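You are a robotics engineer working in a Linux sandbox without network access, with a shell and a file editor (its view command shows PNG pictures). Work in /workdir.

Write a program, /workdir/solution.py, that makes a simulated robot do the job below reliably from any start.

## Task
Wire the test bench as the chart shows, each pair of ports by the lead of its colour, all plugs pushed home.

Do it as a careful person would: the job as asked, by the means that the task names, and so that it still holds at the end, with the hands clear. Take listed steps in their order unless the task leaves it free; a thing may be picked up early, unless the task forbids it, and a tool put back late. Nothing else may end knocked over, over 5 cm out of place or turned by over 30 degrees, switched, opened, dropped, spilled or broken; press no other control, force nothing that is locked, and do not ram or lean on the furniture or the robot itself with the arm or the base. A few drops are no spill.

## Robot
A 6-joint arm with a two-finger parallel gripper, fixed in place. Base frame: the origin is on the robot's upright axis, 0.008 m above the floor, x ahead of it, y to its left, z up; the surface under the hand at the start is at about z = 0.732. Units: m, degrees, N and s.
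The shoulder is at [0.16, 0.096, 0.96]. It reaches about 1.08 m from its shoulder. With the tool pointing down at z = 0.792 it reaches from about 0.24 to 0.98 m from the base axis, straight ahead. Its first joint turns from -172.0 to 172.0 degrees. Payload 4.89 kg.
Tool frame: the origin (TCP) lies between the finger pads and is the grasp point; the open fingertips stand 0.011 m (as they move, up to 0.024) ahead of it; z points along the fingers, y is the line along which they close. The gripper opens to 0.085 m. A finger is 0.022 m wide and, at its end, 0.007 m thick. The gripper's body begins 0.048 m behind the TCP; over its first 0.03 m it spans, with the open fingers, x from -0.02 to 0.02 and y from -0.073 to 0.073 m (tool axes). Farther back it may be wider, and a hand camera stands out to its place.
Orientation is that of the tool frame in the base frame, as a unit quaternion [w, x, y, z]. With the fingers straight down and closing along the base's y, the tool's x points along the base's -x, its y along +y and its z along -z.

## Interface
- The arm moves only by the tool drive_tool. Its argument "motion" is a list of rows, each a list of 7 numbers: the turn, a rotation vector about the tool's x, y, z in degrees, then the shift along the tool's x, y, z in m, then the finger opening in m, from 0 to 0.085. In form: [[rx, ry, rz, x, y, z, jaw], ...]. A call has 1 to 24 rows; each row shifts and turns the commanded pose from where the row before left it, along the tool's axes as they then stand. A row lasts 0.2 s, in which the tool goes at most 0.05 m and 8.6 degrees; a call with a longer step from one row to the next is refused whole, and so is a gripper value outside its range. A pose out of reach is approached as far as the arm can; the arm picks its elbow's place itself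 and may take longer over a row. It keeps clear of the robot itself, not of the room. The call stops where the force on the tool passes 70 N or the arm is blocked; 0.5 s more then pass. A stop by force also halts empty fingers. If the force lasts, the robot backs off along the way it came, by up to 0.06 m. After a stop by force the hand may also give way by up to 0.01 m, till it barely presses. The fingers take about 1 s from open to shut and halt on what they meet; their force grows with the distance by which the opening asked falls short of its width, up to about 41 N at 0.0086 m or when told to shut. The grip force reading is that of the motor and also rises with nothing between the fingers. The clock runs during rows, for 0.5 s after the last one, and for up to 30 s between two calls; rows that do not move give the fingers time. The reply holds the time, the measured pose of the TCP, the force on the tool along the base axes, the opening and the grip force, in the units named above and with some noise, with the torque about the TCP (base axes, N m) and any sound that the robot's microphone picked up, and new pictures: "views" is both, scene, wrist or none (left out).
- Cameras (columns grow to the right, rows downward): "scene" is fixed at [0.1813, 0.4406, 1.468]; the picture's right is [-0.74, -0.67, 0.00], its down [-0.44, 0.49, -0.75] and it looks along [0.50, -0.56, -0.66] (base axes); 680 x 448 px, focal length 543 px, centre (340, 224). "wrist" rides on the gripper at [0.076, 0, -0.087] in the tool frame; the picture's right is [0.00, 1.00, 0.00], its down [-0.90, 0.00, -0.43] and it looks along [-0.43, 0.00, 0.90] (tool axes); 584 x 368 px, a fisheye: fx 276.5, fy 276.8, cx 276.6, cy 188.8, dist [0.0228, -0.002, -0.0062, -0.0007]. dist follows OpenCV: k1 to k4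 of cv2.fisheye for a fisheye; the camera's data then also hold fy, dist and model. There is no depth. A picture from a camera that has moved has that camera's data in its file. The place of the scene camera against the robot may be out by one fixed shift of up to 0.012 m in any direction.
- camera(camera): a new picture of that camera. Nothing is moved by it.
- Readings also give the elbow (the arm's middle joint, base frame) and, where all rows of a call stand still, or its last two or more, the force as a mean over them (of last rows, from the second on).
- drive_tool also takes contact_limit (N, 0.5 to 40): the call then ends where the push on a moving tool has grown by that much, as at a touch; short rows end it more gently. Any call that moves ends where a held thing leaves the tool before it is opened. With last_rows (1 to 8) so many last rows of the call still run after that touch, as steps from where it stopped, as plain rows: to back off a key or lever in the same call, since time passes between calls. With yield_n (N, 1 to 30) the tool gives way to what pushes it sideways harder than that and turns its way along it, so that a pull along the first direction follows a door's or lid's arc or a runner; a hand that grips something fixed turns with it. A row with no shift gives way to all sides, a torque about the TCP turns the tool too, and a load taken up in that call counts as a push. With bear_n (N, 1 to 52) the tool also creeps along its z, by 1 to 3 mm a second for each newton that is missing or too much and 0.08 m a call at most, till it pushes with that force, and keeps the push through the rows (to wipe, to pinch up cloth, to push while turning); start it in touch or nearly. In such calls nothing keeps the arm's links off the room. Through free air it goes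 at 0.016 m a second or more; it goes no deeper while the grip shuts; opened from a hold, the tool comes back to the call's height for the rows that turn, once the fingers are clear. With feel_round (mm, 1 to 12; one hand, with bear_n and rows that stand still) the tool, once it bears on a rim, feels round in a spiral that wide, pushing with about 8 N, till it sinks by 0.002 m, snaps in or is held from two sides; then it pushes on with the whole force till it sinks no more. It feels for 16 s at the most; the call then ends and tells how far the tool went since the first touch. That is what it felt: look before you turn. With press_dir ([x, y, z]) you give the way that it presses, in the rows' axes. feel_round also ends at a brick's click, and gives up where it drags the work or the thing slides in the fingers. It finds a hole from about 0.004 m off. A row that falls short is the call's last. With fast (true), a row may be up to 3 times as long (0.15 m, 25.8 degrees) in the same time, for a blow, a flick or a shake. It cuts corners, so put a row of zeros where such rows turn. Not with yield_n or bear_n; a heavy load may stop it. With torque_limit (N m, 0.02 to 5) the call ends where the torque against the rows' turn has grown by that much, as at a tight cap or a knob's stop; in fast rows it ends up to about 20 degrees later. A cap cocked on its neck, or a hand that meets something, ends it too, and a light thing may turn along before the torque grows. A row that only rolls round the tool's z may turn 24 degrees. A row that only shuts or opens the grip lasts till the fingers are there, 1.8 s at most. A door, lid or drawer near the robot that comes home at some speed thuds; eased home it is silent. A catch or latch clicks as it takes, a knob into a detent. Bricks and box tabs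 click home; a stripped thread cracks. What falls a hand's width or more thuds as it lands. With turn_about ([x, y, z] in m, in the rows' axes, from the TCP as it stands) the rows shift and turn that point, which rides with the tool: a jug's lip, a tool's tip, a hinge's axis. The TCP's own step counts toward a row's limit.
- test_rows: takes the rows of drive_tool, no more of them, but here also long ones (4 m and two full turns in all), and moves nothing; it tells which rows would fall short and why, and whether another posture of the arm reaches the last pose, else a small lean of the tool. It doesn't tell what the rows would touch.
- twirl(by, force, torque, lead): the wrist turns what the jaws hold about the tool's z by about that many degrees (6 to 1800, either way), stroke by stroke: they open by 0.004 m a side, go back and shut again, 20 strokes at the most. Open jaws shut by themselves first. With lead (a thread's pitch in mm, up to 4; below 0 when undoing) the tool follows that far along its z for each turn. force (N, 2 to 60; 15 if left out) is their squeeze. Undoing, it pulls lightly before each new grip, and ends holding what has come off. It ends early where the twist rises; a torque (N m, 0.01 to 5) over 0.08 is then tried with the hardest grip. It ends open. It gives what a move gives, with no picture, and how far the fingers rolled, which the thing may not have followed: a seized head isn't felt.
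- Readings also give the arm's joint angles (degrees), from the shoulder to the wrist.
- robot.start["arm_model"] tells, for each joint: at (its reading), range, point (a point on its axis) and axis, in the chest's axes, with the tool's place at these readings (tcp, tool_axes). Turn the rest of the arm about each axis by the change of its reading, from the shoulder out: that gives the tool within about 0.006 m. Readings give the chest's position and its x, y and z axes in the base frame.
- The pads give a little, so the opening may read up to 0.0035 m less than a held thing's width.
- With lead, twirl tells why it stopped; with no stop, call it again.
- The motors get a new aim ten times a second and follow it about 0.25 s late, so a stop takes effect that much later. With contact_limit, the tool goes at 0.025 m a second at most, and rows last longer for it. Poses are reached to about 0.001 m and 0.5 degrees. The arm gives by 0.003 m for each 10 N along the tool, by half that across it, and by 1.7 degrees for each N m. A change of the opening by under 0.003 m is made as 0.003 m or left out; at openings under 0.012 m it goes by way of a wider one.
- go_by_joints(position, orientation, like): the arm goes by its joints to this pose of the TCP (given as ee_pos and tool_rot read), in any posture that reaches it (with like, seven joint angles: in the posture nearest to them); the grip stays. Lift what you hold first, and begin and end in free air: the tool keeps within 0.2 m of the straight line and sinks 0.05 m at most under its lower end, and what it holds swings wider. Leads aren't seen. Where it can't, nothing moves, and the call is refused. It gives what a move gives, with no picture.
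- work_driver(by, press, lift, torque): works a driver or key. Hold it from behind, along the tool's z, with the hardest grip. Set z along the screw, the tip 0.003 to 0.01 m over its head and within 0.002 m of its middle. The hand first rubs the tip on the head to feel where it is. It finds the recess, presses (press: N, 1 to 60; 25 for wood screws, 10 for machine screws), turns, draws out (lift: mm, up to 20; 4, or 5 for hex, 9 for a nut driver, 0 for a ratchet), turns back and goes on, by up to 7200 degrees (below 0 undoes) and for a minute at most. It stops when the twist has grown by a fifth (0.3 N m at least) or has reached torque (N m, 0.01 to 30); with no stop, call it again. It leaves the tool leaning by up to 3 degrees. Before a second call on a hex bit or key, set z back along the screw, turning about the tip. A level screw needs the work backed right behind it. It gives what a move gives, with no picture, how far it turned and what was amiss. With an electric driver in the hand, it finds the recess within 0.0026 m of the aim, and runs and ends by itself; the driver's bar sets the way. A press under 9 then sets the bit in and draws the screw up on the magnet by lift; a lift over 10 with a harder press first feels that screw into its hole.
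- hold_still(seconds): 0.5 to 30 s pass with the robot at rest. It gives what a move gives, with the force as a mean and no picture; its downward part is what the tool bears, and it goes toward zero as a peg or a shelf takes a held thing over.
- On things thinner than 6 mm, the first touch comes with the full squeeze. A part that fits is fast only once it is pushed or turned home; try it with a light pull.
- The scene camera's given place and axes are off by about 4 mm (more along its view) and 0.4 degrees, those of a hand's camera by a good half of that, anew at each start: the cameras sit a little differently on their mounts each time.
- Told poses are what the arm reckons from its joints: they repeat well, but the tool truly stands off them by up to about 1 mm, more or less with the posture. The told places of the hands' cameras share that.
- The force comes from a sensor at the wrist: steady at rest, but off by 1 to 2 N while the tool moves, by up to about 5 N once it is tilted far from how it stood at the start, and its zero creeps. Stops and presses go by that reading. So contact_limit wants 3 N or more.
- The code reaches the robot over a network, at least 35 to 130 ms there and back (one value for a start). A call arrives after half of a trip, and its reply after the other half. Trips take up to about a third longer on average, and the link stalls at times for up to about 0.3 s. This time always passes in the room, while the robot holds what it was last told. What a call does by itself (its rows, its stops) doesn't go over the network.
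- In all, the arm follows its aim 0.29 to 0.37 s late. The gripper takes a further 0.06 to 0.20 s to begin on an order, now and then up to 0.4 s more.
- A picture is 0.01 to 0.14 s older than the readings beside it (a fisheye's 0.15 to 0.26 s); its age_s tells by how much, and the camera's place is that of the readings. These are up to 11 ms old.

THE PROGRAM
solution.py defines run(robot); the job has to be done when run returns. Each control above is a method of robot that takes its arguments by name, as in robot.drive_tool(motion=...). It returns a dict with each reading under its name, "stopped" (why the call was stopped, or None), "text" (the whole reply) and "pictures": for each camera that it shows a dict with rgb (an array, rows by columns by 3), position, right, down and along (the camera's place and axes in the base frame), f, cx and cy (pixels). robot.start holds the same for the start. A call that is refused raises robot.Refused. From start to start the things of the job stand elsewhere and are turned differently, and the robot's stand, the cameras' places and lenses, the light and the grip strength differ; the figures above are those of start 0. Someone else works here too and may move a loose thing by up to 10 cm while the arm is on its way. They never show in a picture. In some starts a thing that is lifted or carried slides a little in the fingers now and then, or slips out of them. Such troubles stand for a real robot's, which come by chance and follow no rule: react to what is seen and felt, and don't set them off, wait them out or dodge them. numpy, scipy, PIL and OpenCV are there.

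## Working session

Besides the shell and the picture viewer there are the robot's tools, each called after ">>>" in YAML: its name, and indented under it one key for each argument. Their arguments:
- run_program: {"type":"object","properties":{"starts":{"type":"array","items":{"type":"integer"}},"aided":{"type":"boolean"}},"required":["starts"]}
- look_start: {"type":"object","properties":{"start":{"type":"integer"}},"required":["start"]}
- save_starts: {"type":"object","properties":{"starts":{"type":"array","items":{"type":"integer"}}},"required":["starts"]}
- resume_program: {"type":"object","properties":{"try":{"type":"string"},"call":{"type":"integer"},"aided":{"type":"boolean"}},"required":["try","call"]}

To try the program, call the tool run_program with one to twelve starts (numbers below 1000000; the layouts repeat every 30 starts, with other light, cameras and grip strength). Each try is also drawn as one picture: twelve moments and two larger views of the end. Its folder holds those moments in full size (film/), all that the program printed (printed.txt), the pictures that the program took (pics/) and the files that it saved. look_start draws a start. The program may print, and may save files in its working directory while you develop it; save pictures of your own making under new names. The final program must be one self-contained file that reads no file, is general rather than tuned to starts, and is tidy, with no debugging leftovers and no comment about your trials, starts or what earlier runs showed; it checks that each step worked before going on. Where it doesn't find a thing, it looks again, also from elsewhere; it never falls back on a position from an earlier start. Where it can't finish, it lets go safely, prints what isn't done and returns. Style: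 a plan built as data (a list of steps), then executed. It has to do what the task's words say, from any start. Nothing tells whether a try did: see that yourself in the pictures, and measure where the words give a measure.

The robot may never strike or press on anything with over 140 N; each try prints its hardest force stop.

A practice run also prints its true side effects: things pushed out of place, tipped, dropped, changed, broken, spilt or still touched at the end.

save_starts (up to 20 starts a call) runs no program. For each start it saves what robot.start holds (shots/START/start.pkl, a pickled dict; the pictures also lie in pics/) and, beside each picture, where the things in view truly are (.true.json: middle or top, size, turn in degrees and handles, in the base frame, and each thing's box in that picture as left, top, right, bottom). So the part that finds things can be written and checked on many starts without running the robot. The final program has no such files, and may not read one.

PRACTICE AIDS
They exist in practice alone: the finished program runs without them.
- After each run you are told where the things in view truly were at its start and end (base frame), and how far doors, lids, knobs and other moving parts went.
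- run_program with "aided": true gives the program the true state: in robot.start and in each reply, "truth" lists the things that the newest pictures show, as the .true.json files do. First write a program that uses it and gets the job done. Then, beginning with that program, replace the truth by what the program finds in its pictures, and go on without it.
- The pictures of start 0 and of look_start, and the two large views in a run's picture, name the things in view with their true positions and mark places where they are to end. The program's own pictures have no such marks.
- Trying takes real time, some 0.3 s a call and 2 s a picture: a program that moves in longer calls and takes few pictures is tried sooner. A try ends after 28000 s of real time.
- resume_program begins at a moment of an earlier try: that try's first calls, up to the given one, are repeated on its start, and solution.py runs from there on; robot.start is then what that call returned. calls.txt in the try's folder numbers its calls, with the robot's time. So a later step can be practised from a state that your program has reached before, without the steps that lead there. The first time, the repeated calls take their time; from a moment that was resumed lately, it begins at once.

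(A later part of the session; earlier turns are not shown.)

>>> run_program:
  starts: [4,15,22,24,20,13,8,21]
  aided: true

```text
start 4: the program ran to its end; ended at 2922 s after 1249 calls; force stops 0; side effects: none; picture: runs/013_start4/film.png
truly, at the start (base frame, m): red test lead middle [0.559, 0.041, 0.744]; red plug middle [0.644, 0.135, 0.744], turned -53.0 degrees; red plug middle [0.689, 0.081, 0.745], turned -68.0 degrees; yellow test lead middle [0.591, 0.023, 0.742]; yellow plug middle [0.723, 0.031, 0.744], turned -98.0 degrees; yellow plug middle [0.705, -0.022, 0.744], turned -97.0 degrees; black test lead middle [0.504, -0.073, 0.741]; black plug middle [0.624, -0.024, 0.744], turned -80.0 degrees; black plug middle [0.634, -0.075, 0.744], turned -80.0 degrees; green test lead middle [0.538, -0.296, 0.742]; green plug middle [0.646, -0.23, 0.743], turned -71.0 degrees; green plug middle [0.663, -0.28, 0.743], turned -70.0 degrees; white test lead middle [0.445, -0.29, 0.745]; white plug middle [0.569, -0.344, 0.744], turned -118.0 degrees; white plug middle [0.525, -0.371, 0.744], turned -119.0 degrees; blue test lead middle [0.554, -0.39, 0.743]
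truly, at the end (base frame, m): red test lead middle [0.629, -0.066, 0.756]; red plug middle [0.759, -0.051, 0.773], turned -100.0 degrees; red plug middle [0.748, -0.111, 0.773], turned -100.0 degrees; yellow test lead middle [0.655, 0.075, 0.759]; yellow plug middle [0.768, 0.02, 0.773], turned 80.0 degrees; yellow plug middle [0.783, 0.098, 0.773], turned 80.0 degrees; black test lead middle [0.633, -0.055, 0.759]; black plug middle [0.765, -0.016, 0.773], turned -100.0 degrees; black plug middle [0.741, -0.146, 0.773], turned -101.0 degrees; green test lead middle [0.582, -0.397, 0.757]; green plug middle [0.71, -0.303, 0.773], turned -100.0 degrees; green plug middle [0.669, -0.529, 0.773], turned -101.0 degrees; white test lead middle [0.587, -0.309, 0.753]; white plug middle [0.716, -0.272, 0.772], turned -100.0 degrees; white plug middle [0.696, -0.383, 0.773], turned -100.0 degrees; blue test lead middle [0.601, -0.314, 0.76]

start 15: the program ran to its end; ended at 2777 s after 1208 calls; force stops 0; side effects: none; picture: runs/013_start15/film.png
truly, at the start (base frame, m): red test lead middle [0.605, 0.034, 0.75]; red plug middle [0.734, 0.028, 0.753], turned -104.0 degrees; red plug middle [0.722, -0.023, 0.753], turned -104.0 degrees; yellow test lead middle [0.585, -0.141, 0.752]; yellow plug middle [0.706, -0.092, 0.753], turned -77.0 degrees; yellow plug middle [0.704, -0.128, 0.753], turned -69.0 degrees; black test lead middle [0.569, -0.165, 0.752]; black plug middle [0.699, -0.197, 0.753], turned -114.0 degrees; black plug middle [0.668, -0.244, 0.753], turned -114.0 degrees; green test lead middle [0.579, -0.405, 0.753]; green plug middle [0.647, -0.313, 0.752], turned -91.0 degrees; green plug middle [0.646, -0.365, 0.752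], turned -91.0 degrees; white test lead middle [0.467, -0.337, 0.75]; white plug middle [0.59, -0.31, 0.752], turned -90.0 degrees; white plug middle [0.59, -0.362, 0.752], turned -90.0 degrees; blue test lead middle [0.576, -0.607, 0.75]
truly, at the end (base frame, m): red test lead middle [0.645, -0.116, 0.764]; red plug middle [0.773, -0.099, 0.782], turned -98.0 degrees; red plug middle [0.765, -0.159, 0.782], turned -98.0 degrees; yellow test lead middle [0.664, 0.026, 0.765]; yellow plug middle [0.79, 0.051, 0.782], turned -98.0 degrees; yellow plug middle [0.78, -0.027, 0.782], turned -98.0 degrees; black test lead middle [0.647, -0.115, 0.769]; black plug middle [0.761, -0.195, 0.782], turned 82.0 degrees; black plug middle [0.778, -0.063, 0.782], turned 82.0 degrees; green test lead middle [0.615, -0.447, 0.764]; green plug middle [0.737, -0.353, 0.782], turned 83.0 degrees; green plug middle [0.706, -0.58, 0.782], turned 82.0 degrees; white test lead middle [0.615, -0.36, 0.763]; white plug middle [0.741, -0.321, 0.782], turned -98.0 degrees; white plug middle [0.726, -0.433, 0.782], turned -98.0 degrees; blue test lead middle [0.628, -0.369, 0.769]

start 22: the program ran to its end; ended at 15239 s after 5471 calls; force stops 0; side effects: none; picture: runs/013_start22/film.png
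truly, at the start (base frame, m): red test lead middle [0.265, 0.598, 0.74]; red plug middle [0.234, 0.726, 0.743], turned 3.0 degrees; red plug middle [0.286, 0.724, 0.743], turned 3.0 degrees; yellow test lead middle [0.341, 0.561, 0.742]; yellow plug middle [0.345, 0.687, 0.743], turned -17.0 degrees; yellow plug middle [0.395, 0.672, 0.743], turned -17.0 degrees; black test lead middle [0.31, 0.483, 0.74]; black plug middle [0.334, 0.606, 0.743], turned -21.0 degrees; black plug middle [0.374, 0.597, 0.743], turned -23.0 degrees; green test lead middle [0.505, 0.392, 0.74]; green plug middle [0.492, 0.517, 0.742], turned -6.0 degrees; green plug middle [0.544, 0.511, 0.742], turned -6.0 degrees; white test lead middle [0.602, 0.357, 0.742]; white plug middle [0.605, 0.495, 0.742], turned -7.0 degrees; white plug middle [0.645, 0.459, 0.742], turned -2.0 degrees; blue test lead middle [0.668, 0.381, 0.74]
truly, at the end (base frame, m): red test lead middle [0.349, 0.598, 0.754]; red plug middle [0.381, 0.724, 0.772], turned -30.0 degrees; red plug middle [0.434, 0.693, 0.772], turned -31.0 degrees; yellow test lead middle [0.229, 0.67, 0.755]; yellow plug middle [0.249, 0.798, 0.772], turned -30.0 degrees; yellow plug middle [0.318, 0.757, 0.772], turned -30.0 degrees; black test lead middle [0.347, 0.6, 0.757]; black plug middle [0.35, 0.742, 0.772], turned -30.0 degrees; black plug middle [0.465, 0.675, 0.772], turned -30.0 degrees; green test lead middle [0.644, 0.439, 0.756]; green plug middle [0.602, 0.591, 0.772], turned -30.0 degrees; green plug middle [0.799, 0.475, 0.772], turned -31.0 degrees; white test lead middle [0.571, 0.471, 0.753]; white plug middle [0.574, 0.607, 0.772], turned -31.0 degrees; white plug middle [0.671, 0.55, 0.772], turned -30.0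 degrees; blue test lead middle [0.573, 0.486, 0.759]

start 24: the program ran to its end; ended at 2530 s after 1129 calls; force stops 0; side effects: none; picture: runs/013_start24/film.png
truly, at the start (base frame, m): red test lead middle [0.625, 0.083, 0.733]; red plug middle [0.755, 0.081, 0.736], turned -102.0 degrees; red plug middle [0.744, 0.03, 0.736], turned -102.0 degrees; yellow test lead middle [0.583, -0.003, 0.733]; yellow plug middle [0.709, -0.015, 0.736], turned -107.0 degrees; yellow plug middle [0.694, -0.064, 0.736], turned -107.0 degrees; black test lead middle [0.574, -0.126, 0.733]; black plug middle [0.703, -0.109, 0.736], turned -94.0 degrees; black plug middle [0.699, -0.161, 0.736], turned -94.0 degrees; green test lead middle [0.599, -0.243, 0.733]; green plug middle [0.725, -0.236, 0.735], turned -99.0 degrees; green plug middle [0.716, -0.287, 0.734], turned -99.0 degrees; white test lead middle [0.581, -0.476, 0.733]; white plug middle [0.682, -0.399, 0.735], turned -68.0 degrees; white plug middle [0.703, -0.448, 0.734], turned -66.0 degrees; blue test lead middle [0.503, -0.508, 0.735]
truly, at the end (base frame, m): red test lead middle [0.653, -0.092, 0.747]; red plug middle [0.781, -0.065, 0.764], turned -94.0 degrees; red plug middle [0.776, -0.126, 0.764], turned -94.0 degrees; yellow test lead middle [0.665, 0.053, 0.747]; yellow plug middle [0.79, 0.086, 0.764], turned -94.0 degrees; yellow plug middle [0.784, 0.007, 0.764], turned -94.0 degrees; black test lead middle [0.655, -0.087, 0.749]; black plug middle [0.784, -0.029, 0.764], turned -94.0 degrees; black plug middle [0.773, -0.161, 0.764], turned -95.0 degrees; green test lead middle [0.64, -0.427, 0.748]; green plug middle [0.758, -0.321, 0.764], turned -95.0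 degrees; green plug middle [0.739, -0.549, 0.764], turned -95.0 degrees; white test lead middle [0.636, -0.344, 0.745]; white plug middle [0.76, -0.289, 0.764], turned -95.0 degrees; white plug middle [0.751, -0.402, 0.764], turned -95.0 degrees; blue test lead middle [0.651, -0.341, 0.751]

start 20: the program ran to its end; ended at 1428 s after 510 calls; force stops 0; side effects: tw white lead a on the floor; tw white lead b on the floor; picture: runs/013_start20/film.png
truly, at the start (base frame, m): red test lead middle [0.648, 0.211, 0.744]; red plug middle [0.779, 0.226, 0.746], turned -95.0 degrees; red plug middle [0.771, 0.182, 0.746], turned -90.0 degrees; yellow test lead middle [0.67, 0.18, 0.745]; yellow plug middle [0.791, 0.124, 0.746], turned -124.0 degrees; yellow plug middle [0.751, 0.092, 0.746], turned -121.0 degrees; black test lead middle [0.574, 0.068, 0.743]; black plug middle [0.701, 0.044, 0.746], turned -112.0 degrees; black plug middle [0.682, -0.004, 0.746], turned -112.0 degrees; green test lead middle [0.533, -0.073, 0.743]; green plug middle [0.647, -0.126, 0.745], turned -127.0 degrees; green plug middle [0.615, -0.167, 0.744], turned -127.0 degrees; white test lead middle [0.63, -0.261, 0.743]; white plug middle [0.755, -0.28, 0.745], turned -111.0 degrees; white plug middle [0.737, -0.329, 0.744], turned -111.0 degrees; blue test lead middle [0.46, -0.437, 0.743]
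truly, at the end (base frame, m): red test lead middle [0.448, 0.267, 0.743]; red plug middle [0.565, 0.249, 0.746], turned -116.0 degrees; red plug middle [0.565, 0.191, 0.746], turned -109.0 degrees; yellow test lead middle [0.417, -0.001, 0.743]; yellow plug middle [0.543, 0.036, 0.746], turned -84.0 degrees; yellow plug middle [0.538, -0.011, 0.746], turned -84.0 degrees; black test lead middle [0.449, 0.13, 0.743]; black plug middle [0.579, 0.148, 0.746], turned -101.0 degrees; black plug middle [0.568, 0.067, 0.746], turned -106.0 degrees; green test lead middle [0.411, -0.136, 0.743]; green plug middle [0.54, -0.097, 0.745], turned -96.0 degrees; green plug middle [0.526, -0.187, 0.744], turned -88.0 degrees; blue test lead middle [0.375, -0.402, 0.743]; blue plug middle [0.502, -0.381, 0.745], turned -102.0 degrees; blue plug middle [0.492, -0.457, 0.744], turned -96.0 degrees; vibration motor middle [0.512, -0.564, 0.755], turned -98.0 degrees
Stopped: dev limit
Not done: the yellow lead isn't in SUPPLY 12 V.
Not done: the yellow lead isn't in TESTER 12 V.
Not done: the black lead isn't in SUPPLY -.
Not done: the black lead isn't in BOOT BOX -.
Not done: the red lead isn't in SUPPLY +.
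Not done: the red lead isn't in BOOT BOX +.
Not done: the white lead isn't in HUB 3.
Not done: the white lead isn't in PHONE A.
Not done: the blue lead isn't in HUB 1.
Not done: the blue lead isn't in PHONE B.
Not done: the green lead isn't in HUB 4.
Not done: the green lead isn't in PHONE C.

start 13: the program ran to its end; ended at 2991 s after 1274 calls; force stops 0; side effects: none; picture: runs/013_start13/film.png
truly, at the start (base frame, m): red test lead middle [0.62, 0.394, 0.744]; red plug middle [0.727, 0.468, 0.747], turned -67.0 degrees; red plug middle [0.747, 0.42, 0.747], turned -67.0 degrees; yellow test lead middle [0.63, 0.312, 0.744]; yellow plug middle [0.747, 0.353, 0.747], turned -78.0 degrees; yellow plug middle [0.751, 0.336, 0.747], turned -70.0 degrees; black test lead middle [0.667, 0.298, 0.748]; black plug middle [0.784, 0.274, 0.748], turned 85.0 degrees; black plug middle [0.781, 0.236, 0.747], turned 59.0 degrees; green test lead middle [0.692, 0.096, 0.744]; green plug middle [0.815, 0.126, 0.746], turned -89.0 degrees; green plug middle [0.816, 0.074, 0.745], turned -89.0 degrees; white test lead middle [0.669, -0.049, 0.744]; white plug middle [0.788, -0.005, 0.746], turned -82.0 degrees; white plug middle [0.795, -0.056, 0.745], turned -82.0 degrees; blue test lead middle [0.755, -0.126, 0.744]
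truly, at the end (base frame, m): red test lead middle [0.695, 0.288, 0.758]; red plug middle [0.81, 0.349, 0.775], turned -79.0 degrees; red plug middle [0.822, 0.289, 0.775], turned -79.0 degrees; yellow test lead middle [0.667, 0.43, 0.758]; yellow plug middle [0.778, 0.496, 0.775], turned -79.0 degrees; yellow plug middle [0.793, 0.419, 0.775], turned -79.0 degrees; black test lead middle [0.695, 0.295, 0.763]; black plug middle [0.829, 0.253, 0.775], turned 101.0 degrees; black plug middle [0.803, 0.384, 0.775], turned 101.0 degrees; green test lead middle [0.772, -0.038, 0.759]; green plug middle [0.857, 0.096, 0.775], turned -79.0 degrees; green plug middle [0.901, -0.129, 0.775], turned -79.0 degrees; white test lead middle [0.745, 0.044, 0.756]; white plug middle [0.851, 0.127, 0.775], turned -79.0 degrees; white plug middle [0.873, 0.016, 0.775], turned -79.0 degrees; blue test lead middle [0.76, 0.046, 0.763]

start 8: the program ran to its end; ended at 2933 s after 1231 calls; force stops 0; side effects: none; picture: runs/013_start8/film.png
truly, at the start (base frame, m): red test lead middle [0.54, 0.25, 0.74]; red plug middle [0.619, 0.334, 0.741], turned -65.0 degrees; red plug middle [0.674, 0.299, 0.741], turned -64.0 degrees; yellow test lead middle [0.556, 0.211, 0.739]; yellow plug middle [0.689, 0.199, 0.741], turned -102.0 degrees; yellow plug middle [0.665, 0.18, 0.741], turned -87.0 degrees; black test lead middle [0.581, 0.022, 0.739]; black plug middle [0.666, 0.12, 0.741], turned -53.0 degrees; black plug middle [0.698, 0.078, 0.741], turned -50.0 degrees; green test lead middle [0.499, -0.023, 0.742]; green plug middle [0.602, 0.055, 0.74], turned -65.0 degrees; green plug middle [0.626, -0.013, 0.74], turned -70.0 degrees; white test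 lead middle [0.534, -0.062, 0.738]; white plug middle [0.66, -0.074, 0.74], turned -110.0 degrees; white plug middle [0.642, -0.123, 0.739], turned -102.0 degrees; blue test lead middle [0.586, -0.222, 0.738]
truly, at the end (base frame, m): red test lead middle [0.615, 0.168, 0.753]; red plug middle [0.73, 0.228, 0.769], turned -79.0 degrees; red plug middle [0.742, 0.168, 0.769], turned -79.0 degrees; yellow test lead middle [0.587, 0.309, 0.752]; yellow plug middle [0.698, 0.375, 0.769], turned -79.0 degrees; yellow plug middle [0.713, 0.298, 0.769], turned -79.0 degrees; black test lead middle [0.615, 0.175, 0.757]; black plug middle [0.749, 0.133, 0.769], turned 101.0 degrees; black plug middle [0.723, 0.263, 0.769], turned 101.0 degrees; green test lead middle [0.693, -0.158, 0.754]; green plug middle [0.778, -0.024, 0.769], turned -79.0 degrees; green plug middle [0.823, -0.249, 0.769], turned -79.0 degrees; white test lead middle [0.665, -0.071, 0.751]; white plug middle [0.772, 0.007, 0.769], turned -79.0 degrees; white plug middle [0.794, -0.104, 0.769], turned -79.0 degrees; blue test lead middle [0.68, -0.074, 0.757]

start 21: the program ran to its end; ended at 2915 s after 1240 calls; force stops 0; side effects: none; picture: runs/013_start21/film.png
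truly, at the start (base frame, m): red test lead middle [0.651, 0.148, 0.746]; red plug middle [0.773, 0.104, 0.749], turned -121.0 degrees; red plug middle [0.746, 0.06, 0.749], turned -121.0 degrees; yellow test lead middle [0.665, -0.129, 0.746]; yellow plug middle [0.792, -0.125, 0.749], turned -100.0 degrees; yellow plug middle [0.783, -0.176, 0.749], turned -100.0 degrees; black test lead middle [0.584, -0.158, 0.747]; black plug middle [0.709, -0.123, 0.749], turned -86.0 degrees; black plug middle [0.713, -0.175, 0.749], turned -86.0 degrees; green test lead middle [0.557, -0.237, 0.746]; green plug middle [0.68, -0.209, 0.748], turned -89.0 degrees; green plug middle [0.681, -0.261, 0.747], turned -89.0 degrees; white test lead middle [0.603, -0.415, 0.746]; white plug middle [0.727, -0.391, 0.748], turned -91.0 degrees; white plug middle [0.725, -0.443, 0.747], turned -91.0 degrees; blue test lead middle [0.514, -0.557, 0.746]
truly, at the end (base frame, m): red test lead middle [0.702, -0.08, 0.758]; red plug middle [0.829, -0.066, 0.777], turned -97.0 degrees; red plug middle [0.821, -0.126, 0.777], turned -97.0 degrees; yellow test lead middle [0.696, -0.02, 0.749]; yellow plug middle [0.612, -0.108, 0.749], turned -47.0 degrees; yellow plug middle [0.621, -0.118, 0.749], turned -43.0 degrees; black test lead middle [0.703, -0.083, 0.761]; black plug middle [0.834, -0.03, 0.778], turned -97.0 degrees; black plug middle [0.817, -0.162, 0.777], turned -98.0 degrees; green test lead middle [0.671, -0.419, 0.761]; green plug middle [0.794, -0.321, 0.777], turned -97.0 degrees; green plug middle [0.764, -0.547, 0.777], turned -98.0 degrees; white test lead middle [0.672, -0.328, 0.758]; white plug middle [0.798, -0.289, 0.777], turned -97.0 degrees; white plug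 middle [0.783, -0.401, 0.777], turned -97.0 degrees; blue test lead middle [0.685, -0.337, 0.764]
Stopped: dev limit
Not done: the yellow lead isn't in SUPPLY 12 V.
Not done: the yellow lead isn't in TESTER 12 V.
```

```bash
cd /workdir; wc -l src/*.py; python3 tmp/summ.py '013_*' | cut -c1-220 | head -150
```

```text
   38 src/base0.py
   28 src/cam0.py
   58 src/dev.py
   36 src/exp1.py
   23 src/exp2.py
   97 src/exp3.py
   77 src/p1_data.py
  216 src/p2_geom.py
  117 src/p3_bench.py
  297 src/p4_leads.py
  187 src/p5_grips.py
  460 src/p6_job.py
 1634 total
== 013_start4 12 rounds 12 ok 26 pressed real 3028 s sim 2922.10 maxF [20, 21, 20, 19]
  s1 p60 park black 0.32 1 to -245 -118 w3.2 SHORT [-436.1 -119.7 55.8] [-436.2 -118.0  
  s2 p85 park black 1.41 30 to -245 -118 w3.2 SHORT [-444.8 -118.7 73.3] [-439.1 -118.0 SNAG None 2.80 SHORT [-444.7 -118.8 73.3] [-444.8 -118.7  
  s4 p136 park yellow 0.55 6 to -245 15 w3.2 SHORT [-466.0 16.0 48.2] [-465.2 16.0  
  s20 p306 park black 2.70 62 to -65 60 w3.2 SNAG None 0.50 FAIL lay_out 1  
== 013_start8 12 rounds 12 ok 26 pressed real 2906 s sim 2932.60 maxF [19]
  s0 p35 park green 0.32 1 to -245 -118 w3.6 SHORT [-440.6 -117.1 58.6] [-441.2 -118.0  
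  s1 p60 park green 1.57 34 to -245 -118 w3.1 SHORT [-446.7 -117.6 71.1] [-443.1 -118.0 SNAG None 3.10 SHORT [-446.7 -117.6 71.1] [-446.7 -117.6  
  s20 p306 park black 0.30 1 to -65 60 DOWN4 FAIL lay_out 1  
== 013_start13 12 rounds 12 ok 27 pressed real 3034 s sim 2991.10 maxF [21]
  s6 p185 park black 0.82 6 to -245 -118 DOWN3  
== 013_start15 12 rounds 12 ok 25 pressed real 2800 s sim 2777.40 maxF [20, 20, 20]
  s22 p303 park yellow 1.48 22 to -65 100 w2.9 SNAG None 0.90 FAIL lay_out 1  
== 013_start20 0 rounds 0 ok 8 pressed real 1488 s sim 1427.60 maxF []
  s5 p160 park white 6.05 146 to -245 -386 w2.9 SHORT [-601.6 -386.8 58.1] [-604.6 -386.0 HEARD thud, thud FAIL clear_front 1 FAIL clear_front 2 FAIL clear_front 3 FAIL clear_front 4 FAIL clear_front 5 FAIL clear_front 6
  s15 p382 park white None FAIL lay_out 1  
  s16 p406 park white None FAIL lay_out 2  
== 013_start21 13 rounds 11 ok 21 pressed real 3101 s sim 2914.80 maxF [22, 22, 21]
  s22 p318 bla/S- 0.96(-64,90,4) h44 p0 g0.2/t26/b3 w10.8 +0:4.7 FAIL plug_in 1 x4.0 F41 
  s23 p326 bla/S- 0.96(-72,86,4) h48 p0 g0.2/t26/b3 w10.8 +0:3.9 FAIL plug_in 2 x4.7 F22 
  s24 p335 press BOOT BOX - 0.07 0.74 0.00 0.00 w10.8 UNPLUG HEARD pop  
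  s25 p360 park black 0.67 9 to -65 75 w3.2 HEARD thud  
  s29 p407 park yellow None FAIL lay_out 1  
  s30 p431 park yellow None FAIL lay_out 2  
  s31 p455 park yellow None FAIL lay_out 3  
  s32 p479 park yellow None FAIL lay_out 4  
  s33 p503 park yellow None FAIL lay_out 5  
  s34 p527 park yellow None FAIL lay_out 6  
  s35 p551 park yellow None FAIL lay_out 7  
  s36 p575 park yellow None FAIL lay_out 8  
== 013_start22 12 rounds 12 ok 130 pressed real 15078 s sim 15238.50 maxF [20, 21]
  s1 p60 park red 0.34 1 to -245 15 w2.6 STOPPED stopped in row 24: the SNAG stopped in row 24: the  
  s3 p111 park yellow 0.76 9 to -245 150 DOWN3  
  s13 p362 park white 0.31 1 to -245 -386 w3.5 FAIL clear_front 1  
  s27 p712 park white 0.30 1 to -245 -386 w3.2 FAIL clear_front 2  
  s41 p1062 park white 0.29 1 to -245 -386 w3.5 FAIL clear_front 3  
  s55 p1412 park white 0.29 1 to -245 -386 w3.2 FAIL clear_front 4  
  s69 p1762 park white 0.29 1 to -245 -386 w3.5 FAIL clear_front 5  
  s83 p2112 park white 0.29 1 to -245 -386 w3.5 FAIL clear_front 6  
  s97 p2462 park white 0.29 1 to -245 -386 w3.5 FAIL clear_front 7  
  s111 p2812 park white 0.29 1 to -245 -386 w3.2 FAIL clear_front 8  
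== 013_start24 12 rounds 12 ok 24 pressed real 2600 s sim 2529.80 maxF []
  s1 p60 park yellow 0.36 1 to -245 15 w3.1 SHORT [-461.7 15.8 43.6] [-461.2 16.0  
```

```bash
cd /workdir; cat src/p6_job.py
```

```text
# ---------------------------------------------------------------- looking round

Scene = namedtuple("Scene", "views cells colours plugs seated")

# Where the hand looks at the ports from: x, y, z, heading, tilt.
PORT_LOOKS = [(-0.07, 0.08, 0.10, 0, 35), (-0.08, 0.0, 0.11, -35, 25), (-0.06, -0.06, 0.08, 0, 45),
              (-0.02, -0.15, 0.11, 0, 10), (-0.06, -0.16, 0.10, 35, 30), (-0.05, -0.26, 0.08, 0, 45),
              (-0.05, -0.33, 0.10, -35, 30), (-0.01, -0.41, 0.10, 0, 10), (-0.05, -0.47, 0.08, 0, 40),
              (-0.05, -0.47, 0.10, 35, 30)]
# Where it looks down from, at the table before the devices and at its other half: x, y.
FRONT_LOOKS = [(-0.15 if i % 2 else -0.06, y) for i, y in enumerate(np.linspace(-0.60, 0.22, 12))]
BACK_LOOKS = [(-0.37 if i % 2 else -0.27, y) for i, y in enumerate(np.linspace(-0.60, 0.22, 12))]
TABLE_HEIGHT = 0.74


def look_from(arm, pose, **options):
    """The view from this pose, or from as near to it as the arm reaches."""
    return arm.look(*way_to(arm, arm.aim, arm.nearest(pose)), jaw=0.0, **options)


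def overviews(arm):
    """Views of the room, one after the other: the scene camera's, then the hand's from high up."""
    high = arm.aim
    yield View(arm.robot.start["pictures"]["scene"])
    for heading in (0, 45, -45, 90, -90):
        arm.move(arm.aim.shifted((high.p[2] - arm.aim.p[2]) * UP))
        yield look_from(arm, Pose(R=turned(heading)) @ Pose([0.5, 0.0, high.p[2]], hand_down(0, 25)))
        yield View(arm.robot.camera(camera="scene")["pictures"]["scene"])


def measure_bench(arm):
    """Refines the arm's work frame from close by; False if the bench isn't there."""
    TAG[0] = 'far'  #D
    views = [look_from(arm, Pose([-0.17, y, 0.20], hand_down(0, 35)), contact_limit=12) for y in (-0.3, -0.05)]
    arm.frame, likeness = align_fronts(views, arm.frame)
    if likeness < 0.8:
        return False
    TAG[0] = 'near'  #D
    views = [look_from(arm, Pose([x, y, z], hand_down(heading, tilt))) for x, y, z, heading, tilt in PORT_LOOKS]
    for reach in (0.009, 0.004):
        arm.frame, arm.mount, names = fit_bench(views, arm.frame, arm.mount, reach)
    note('bench', likeness, len(names))  #D
    return len(names) >= 20


def find_bench(arm):
    """Sets the arm's work frame to the bench frame."""
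    for view in overviews(arm):
        arm.frame = spot_bench(view, TABLE_HEIGHT)
        if arm.frame and measure_bench(arm):
            return
        arm.frame, arm.mount = Pose(), Pose()
    raise GiveUp("the bench wasn't found")


def read_scene(views, wired):
    """What the views show of the leads, given the ports that have their plugs."""
    cells, colours, likeness = carve_table(views)
    seated = [Plug(WIRING[port], PORTS[port].kind, Pose(port_place(port)), False, 1.0) for port in wired]
    plugs = []
    for colour, *ports in CHART:
        own = colours == colour
        for plug in seated:
            own &= outside_plug(plug, cells) > 0.008 * (plug.colour == colour)
        kinds = [PORTS[port].kind for port in ports if port not in wired]
        plugs += find_plugs(views, cells[own], likeness[own], colour, kinds) if kinds else []
    return Scene(views, cells, colours, plugs, seated)


def survey(arm, wired, rows=(FRONT_LOOKS, BACK_LOOKS), lane=None):
    """Looks over the table from these rows of places, or over its part around a lane."""
    views = []
    TAG[0] = 'survey'  #D
    for row in rows:
        places = [(x, y) for x, y in row if lane is None or abs(y - lane) < 0.21]
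        if abs(places[0][1] - arm.pose.p[1]) > abs(places[-1][1] - arm.pose.p[1]):
            places.reverse()
        views += [LeadView(look_from(arm, Pose([x, y, 0.15], hand_down()))) for x, y in places]
    keep_scene(read_scene(views, wired), [], [(port,) for port in wired]); return KEPT[0]  #D
    return read_scene(views, wired)


def inspect(arm, scene, plug):
    """The scene and the plug as close views from both its sides show them; no plug if it is gone."""
    middle, views = middle_of(plug) * [1.0, 1.0, 0.0], []
    TAG[0] = 'side'  #D
    for side in (-1, 1):
        headings = [heading_of(plug.pose.R[:, 0]) + side * turn for turn in (70, 50, 30)]
        poses = [Pose(middle, turned(heading)) @ Pose([-0.025, 0.0, 0.085], hand_down(0, 12)) for heading in headings]
        poses = [pose.shifted(-back * AHEAD) for pose in poses for back in (0.0, 0.03, 0.06)]
        pose = next((pose for pose in poses if arm.reaches(pose) and clear_of_devices(pose, 0.0, 0.01)), None)
        if pose:
            views.append(LeadView(look_from(arm, pose)))
    keep = np.ones(len(scene.cells), bool)
    for view in views:
        index, pixels = view.lookup(scene.cells)
        keep[index] &= (view.taken[pixels] > 0.2) | (scene.colours[index] == "white")
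    scene = scene._replace(cells=scene.cells[keep], colours=scene.colours[keep])
    seen = fit_plug(views + scene.views, plug)
    note_plug('seen', arm, seen)  #D
    return scene, rested(seen, scene) if seen.score > max(0.55, plug.score - 0.2) else None


def still_there(view, plug, grip):
    """Whether the view from above the grip shows the plug, or its cord, where it was."""
    if in_port(plug):
        return True
    if grip.width == CORD or not Outline([view], plug).windows:
        under_tips = grip.tool.outer(grid(span(0.008, 0.001), span(0.004, 0.001), FINGERTIP - 0.003))
        return view.view.sample(under_tips, view.maps[plug.colour]).max(1).mean() > 0.25
    now = fit_plug([view], plug)
    before, after = view.view.project(np.array([middle_of(plug), middle_of(now)]))
    note('hover', now.score, after - before)  #D
    return now.score > plug.score - 0.25 and np.linalg.norm(after - before) < 4


# ---------------------------------------------------------------- handling leads and plugs

# Where the pin feels for the hole, aside of and above where it should be.
FEELING = [(0, 0), (0, 0.0016), (0, -0.0016), (0, 0.0032), (0, -0.0032), (0.0014, 0), (-0.0014, 0), (0, 0.0048)]
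FIRM = 17  # the force with which a plug is pressed to its stop, in newtons


def holds(arm, width):
    return max(width - 0.0036, 0.001) < arm.opening < width + 0.0016


def rise_empty(arm):
    """Lifts the open hand, then shuts it to make sure that no cord has stayed between the fingers."""
    for jaw in (0.03, 0.06, 0.085):
        arm.move(arm.aim.shifted(-max(0.13 - arm.aim.p[2], 0.03) * arm.aim.R[:, 2]), jaw=jaw, step=0.012)
        arm.move(jaw=0.0, rest=1)
        if arm.opening < 0.001:
            return
        note('CAUGHT', arm.opening * 1000); snap(arm, 'caught')  #D
        arm.move(jaw=jaw, rest=1)
    raise GiveUp("a cord is caught in the hand")


def let_go(arm, gap, back=0.0):
    """Opens the fingers by the gap and takes them off what they held, first backward and then up."""
    arm.move(jaw=max(arm.opening + gap, 0.013), rest=1)
    behind = arm.aim.shifted(-back * AHEAD)
    arm.move(behind, behind.shifted(-0.022 * behind.R[:, 2]), step=0.005)
    rise_empty(arm)


def set_down(arm):
    arm.move(arm.aim.shifted((0.002 - tip_height(arm.pose)) * UP), step=0.003, contact_limit=3.5)
    let_go(arm, 0.016)


def take(arm, grip, plug):
    """Closes the fingers at a grip on the plug or its cord; False, with the hand clear again, if that fails."""
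    def above(height):
        return grip.tool.shifted(height / grip.tool.R[2, 2] * grip.tool.R[:, 2])

    TAG[0] = 'hover'  #D
    view = LeadView(arm.look(*way_to(arm, arm.aim, above(0.055)), jaw=grip.jaw), grip.jaw)
    if still_there(view, plug, grip) and arm.move(above(0.008), step=0.005, contact_limit=5):
        arm.settle(above(0.005))
        arm.move(arm.aim.shifted(grip.tool.p - arm.pose.p), step=0.0012, contact_limit=4)
        note('down', arm.pose.p[2] < grip.tool.p[2] + 0.002, (arm.pose.p - grip.tool.p) * 1000, arm.force)  #D
        if arm.pose.p[2] < grip.tool.p[2] + 0.002:
            arm.move(jaw=0.0, rest=1)
            note('width', arm.opening * 1000)  #D
            if holds(arm, grip.width):
                return True
    else: note('GONE', (arm.pose.p - grip.tool.p) * 1000)  #D
    snap(arm, 'nogrip')  #D
    arm.misses.append(grip.tool.outer(FINGERTIP * UP))
    arm.move(jaw=grip.jaw, rest=1)
    arm.move(above(0.055), step=0.01)
    rise_empty(arm)
    return False


def carry(arm, goal, width):
    """Lifts what is held over the other leads and lowers it to the goal; False if it snags or is lost."""
    up, over = (pose.shifted((CARRY_HEIGHT + FINGERTIP - pose.p[2]) * UP) for pose in (arm.aim, goal))
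    return arm.move(up, *way_to(arm, up, over), goal, step=0.004, contact_limit=5) and holds(arm, width)


def move_lead(arm, scene, colour, x, y):
    """Lets a loose lead hang by its middle and lays it down folded, its plugs at x, y and toward the devices."""
    def holding(place):
        return arm.nearest(Pose(place, turned(-facing) @ grip.tool.R))

    found = middle_grip(arm, scene, colour)
    note('PARK', colour, found and '%.2f %d to %d %d' % (found[0].cost, found[2] * 1000, x * 1000, y * 1000))  #D
    if not found:
        return False
    grip, cord, offset = found
    plugs = [plug for plug in scene.plugs if plug.colour == colour]
    if not take(arm, grip, plugs[0]):
        return False
    length, ends = FOLDED + offset, np.mean([plug.pose.p for plug in plugs], 0)
    askew = wrapped(heading_of(cord.inner(ends)) + 90)
    facing = heading_of(cord.R[:, 0]) - 90 + np.clip(askew, -35, 35) * (abs(askew) < 100)
    high = 0.8 * ends + 0.2 * cord.p
    high[0], high[2] = min(high[0], -0.32 if scene.seated else -0.12), length + 0.08
    high, landing = arm.nearest(Pose(high, grip.tool.R)), holding([x - 0.005, y, length + 0.055])
    hanging = holding(landing.p + [-0.02, 0.0, 0.025])
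    arc = [holding([landing.p[0] + 0.005 - length * np.cos(angle), y, 0.03 + length * np.sin(angle)])
           for angle in np.radians([75, 60, 45, 30, 5])]
    arrived = (arm.move(arm.aim.shifted(0.08 * UP), high, step=0.005, contact_limit=4.5)
               and arm.move(*way_to(arm, high, hanging), landing, step=0.01, rest=3)
               and arm.move(*arc, step=0.008) and holds(arm, CORD))
    if not arrived: note('SNAG', arm.reply['stopped'], arm.opening * 1000); snap(arm, 'snag')  #D
    if holds(arm, CORD):
        set_down(arm)
    else:
        let_go(arm, 0.016)
    return arrived


def draw_out(arm, scene, plug):
    """Draws the held plug back from under the devices and the plugs in them; False if it snags."""
    tip, middle = plug.pose.outer(SHAPES[plug.kind].pin * AHEAD), middle_of(plug)
    beneath = any(abs(other.pose.p[1] - point[1]) < 0.018 for other in scene.seated for point in (tip, middle))
    way = max(tip[0], middle[0]) + (0.04 if beneath else 0.014)
    return way < 0 or arm.move(arm.aim.shifted([-way, 0.0, 0.002]), step=0.003, contact_limit=5)


def push(arm, idle, farthest, force, until=lambda: False):
    """Pushes ahead in small steps up to that force, giving way to what the port does sideways."""
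    for _ in range(35):
        load = arm.force - idle
        if until() or -load[0] > force or arm.pose.p[0] > farthest:
            return
        if not arm.move(arm.aim.shifted([0.001, *np.clip(0.0001 * load[1:], -0.0004, 0.0004)])):
            return
        note('  push', (arm.pose.p - [farthest - 0.004, 0, 0]) * 1000, arm.force - idle, arm.sounds)  #D


def ease_off(arm, more=0.0):
    arm.move(arm.aim.shifted((min(arm.pose.p[0] - arm.aim.p[0], 0.0) - more) * AHEAD))


def insert(arm, home, pin):
    """Feels for the port with the held plug and pushes it to its stop; False if it doesn't snap in."""
    def depth():
        return arm.pose.p[0] - home.p[0] + pin

    def snapped():
        return "snap" in arm.sounds

    width, farthest = arm.opening, home.p[0] + 0.004
    for aside, higher in FEELING:
        arm.settle(home.shifted([-pin - 0.004, aside, higher]))
        idle, arm.sounds = arm.force, ""
        arm.move(arm.aim.shifted((pin + 0.003) * AHEAD), step=0.0008, contact_limit=4)
        touch = depth()
        note('poke', higher * 1000., depth() * 1000, (arm.pose.p - home.p)[1:] * 1000, arm.force - idle, arm.sounds)  #D
        push(arm, idle, farthest, 12, snapped)
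        if snapped() or depth() > min(touch + 0.0008, 0.003):
            push(arm, idle, farthest, 45, snapped)
            if snapped():
                push(arm, idle, farthest, np.clip((idle - arm.force)[0] + 6, FIRM, 24))
            ease_off(arm)
            return snapped()
        snap(arm, 'miss')  #D
        ease_off(arm, 0.004)
        if not holds(arm, width):
            break
    return False


def knobs_at(port):
    return KNOB_LENGTH if port.startswith("SUPPLY") else 0.0


def before_port(home, port):
    """The tool's pose with the plug before the port, given its pose with the plug home."""
    return home.shifted(-(SHAPES[PORTS[port].kind].pin + knobs_at(port) + 0.01) * AHEAD)


# ---------------------------------------------------------------- the job

# The order of work: the lead, the lane where it is laid out, and its ports.  While one plug is carried
# to the port farther off, the other one waits on bare table, beside the leads that are already in.
ORDER = [
    ("white", -0.32), ("green", -0.475), ("blue", -0.16),
    ("red", -0.066), ("black", 0.06), ("yellow", 0.10),
]
PARKING_LANES = np.linspace(0.15, -0.52, 6)
PARKED, LAID_OUT = -0.245, -0.065  # the x of a lead's plugs
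ATTEMPTS = 4  # of one step

Step = namedtuple("Step", "action colour place", defaults=(None, None))


class Job:
    """The actions that the steps of the plan name; each tells whether it worked."""

    def __init__(self, arm):
        self.arm = arm
        self.wired = set()  # the ports whose plugs have snapped in
        self.lanes = {}  # where each loose lead was last put

    def look_for(self, colour, row):
        """Surveys the lane where the lead was put, and the whole table if its plugs aren't seen there."""
        if colour in self.lanes:
            scene = survey(self.arm, self.wired, [row], self.lanes[colour])
            if sum(plug.colour == colour for plug in scene.plugs + scene.seated) == 2:
                return scene
        return survey(self.arm, self.wired)

    def clear_front(self, *_):
        """Lays the leads side by side away from the devices, the uppermost first, so that none gets tangled."""
        for _ in range(2 * len(COLOURS) + 2):
            scene = survey(self.arm, self.wired)
            places = {colour: np.median(scene.cells[scene.colours == colour], 0) for colour in set(scene.colours)}
            left = [colour for colour, place in places.items() if colour not in self.lanes or place[0] > PARKED - 0.02]
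            if not left:
                return True
            options = []
            for colour in left:
                found, others = middle_grip(self.arm, scene, colour), scene.cells[scene.colours != colour]
                awkward = found and found[0].cost / 2 + 3 * burden(scene, colour)
                for lane in PARKING_LANES if found else ():
                    taken = ramp(abs(others[:, 1] - lane), 0.07, 0.04) * ramp(others[:, 0], PARKED + 0.04, PARKED - 0.06)
                    options.append((awkward + taken.sum() / 60 + 2 * abs(lane - places[colour][1]) + 10 * places[colour][0], colour, lane))
            if not options:
                return False
            _, colour, lane = min(options)
            if move_lead(self.arm, scene, colour, PARKED, lane):
                self.lanes[colour] = lane
        return False

    def lay_out(self, colour, lane):
        """Lays a loose lead before the devices."""
        scene = self.look_for(colour, BACK_LOOKS)
        self.lanes.pop(colour, None)
        if move_lead(self.arm, scene, colour, LAID_OUT, lane):
            self.lanes[colour] = lane
        return colour in self.lanes

    def plug_in(self, colour, port):
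        """Takes the plug on the port's side of the lead and pushes it home; failing that, puts it back."""
        arm, kind, scene = self.arm, PORTS[port].kind, self.look_for(colour, FRONT_LOOKS)
        note('STEP', colour, port, 1.0, 'try', 1, 'plugs', len(scene.plugs), 12 - len(scene.seated))  #D
        plugs = [plug for plug in scene.plugs if (plug.colour, plug.kind) == (colour, kind)]
        if not plugs:
            return False
        side = PORTS[port].y - PORTS[other_port(port)].y
        scene, plug = inspect(arm, scene, max(plugs, key=lambda plug: side * plug.pose.p[1]))
        grip = plug and plugging_grip(arm, scene, plug, port)
        if grip: note('grip', grip.cost, 'tilt', np.degrees(np.arccos(-grip.tool.R[2, 2])), plug.pose.inner(grip.tool.outer([-.011, 0, .0242])) * 1000, grip.jaw * 1000, 'z', plug.pose.p[2] * 1000, pitch_of(plug.pose))  #D
        if not (grip and take(arm, grip, plug)):
            return False
        taken_at, home = arm.pose, home_pose(arm.pose, plug, port)
        before = before_port(home, port)
        if draw_out(arm, scene, plug) and carry(arm, before, grip.width):
            if insert(arm, home, SHAPES[kind].pin):
                self.wired.add(port)
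                let_go(arm, 0.005, back=knobs_at(port) + 0.002)
                return True
            arm.move(arm.aim.shifted((before.p[0] - arm.aim.p[0]) * AHEAD), step=0.003)
        else: note('CARRY', arm.reply['stopped'], arm.opening * 1000, arm.force, arm.pose.p * 1000); snap(arm, 'snag')  #D
        if holds(arm, grip.width):
            carry(arm, taken_at.shifted([min(LAID_OUT - 0.02 - taken_at.p[0], 0.0), 0.0, 0.012]), grip.width)
            set_down(arm)
        else:
            let_go(arm, 0.016)
        return False

    def take_seated(self, port):
        """Takes hold of the plug in a port and returns it; None if it isn't there or can't be taken."""
        scene = survey(self.arm, self.wired, [FRONT_LOOKS], PORTS[port].y)
        plug = plug_in_port(scene.views, WIRING[port], port)
        grip = plug.score > 0.25 and plugging_grip(self.arm, scene, plug, port)
        note('press', port, grip and grip.cost, plug.score, plug.pose.p[0] * 1000, heading_of(plug.pose.R[:, 0]))  #D
        if plug.score <= 0.25:
            self.wired.discard(port)
        return plug if grip and take(self.arm, grip, plug) else None

    def press_home(self, _, port):
        """Sets the plug in a port straight and presses it to its stop once more, as other leads may have tugged it."""
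        arm, plug = self.arm, self.take_seated(port)
        if not plug:
            return False
        home, idle = home_pose(arm.pose, plug, port), arm.force
        arm.sounds = ""  #D
        if abs(heading_of(plug.pose.R[:, 0])) > 1:
            arm.move(home.shifted(plug.pose.p[0] * AHEAD), step=0.001)
        push(arm, idle, home.p[0] + 0.002, FIRM if plug.pose.p[0] > -0.002 else 24)
        ease_off(arm)
        self.wired.add(port)
        let_go(arm, 0.005, back=knobs_at(port) + 0.002)
        return True

    def unplug(self, colour, port):
        """Pulls the plug out of a port, if it is in, and draws its lead away from the devices."""
        arm, plug = self.arm, port in self.wired and self.take_seated(port)
        self.lanes.pop(colour, None)
        if plug:
            note('UNPLUG')  #D
            arm.move(before_port(arm.aim, port), step=0.002)
            self.wired.remove(port)
            carry(arm, Pose([-0.2, dict(ORDER)[colour], arm.aim.p[2]], arm.aim.R), SHAPES[plug.kind].width)
            set_down(arm)
        return port not in self.wired


def other_port(port):
    return next(other for other, colour in WIRING.items() if colour == WIRING[port] and other != port)


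def wiring_steps(colour, lane):
    ports = sorted((port for port in WIRING if WIRING[port] == colour), key=lambda port: -abs(PORTS[port].y - lane))
    return [Step(Job.lay_out, colour, lane)] + [Step(Job.plug_in, colour, port) for port in ports]


def make_plan():
    plan = [Step(Job.clear_front)]
    for colour, lane in ORDER:
        plan += wiring_steps(colour, lane)
    return plan + [Step(Job.press_home, WIRING[port], port) for port in PORTS if port in WIRING]


def remedy(job, step, failures):
    """The steps to take after a step has failed that many times."""
    if failures >= ATTEMPTS * 2:
        return []
    if step.action is Job.press_home and step.place not in job.wired:
        return [step._replace(action=Job.plug_in)]
    if step.action is Job.plug_in and failures % 2 == 0:
        lane = dict(ORDER)[step.colour] + (0.0, 0.015, -0.015)[failures // 2 % 3]
        return [Step(Job.unplug, step.colour, other_port(step.place))] + wiring_steps(step.colour, lane)
    return [step]


def execute(job, plan):
    steps, failures = list(plan), Counter()
    while steps:
        step = steps.pop(0)
        if step.action is Job.plug_in and step.place in job.wired:
            continue
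        if not step.action(job, step.colour, step.place):
            failures[step] += 1
            note('FAIL', step.action.__name__, failures[step])  #D
            if sum(failures.values()) > 9: raise GiveUp("dev limit")  #D
            steps[:0] = remedy(job, step, failures[step])


def run(robot):
    arm = Arm(robot)
    job = Job(arm)
    try:
        find_bench(arm)
        execute(job, make_plan())
        arm.move(arm.aim.shifted([-0.08, 0.0, 0.06]))
    except (GiveUp, robot.Refused) as reason:
        print("Stopped:", reason)
    for port, colour in WIRING.items():
        if port not in job.wired:
            print(f"Not done: the {colour} lead isn't in {port}.")
```

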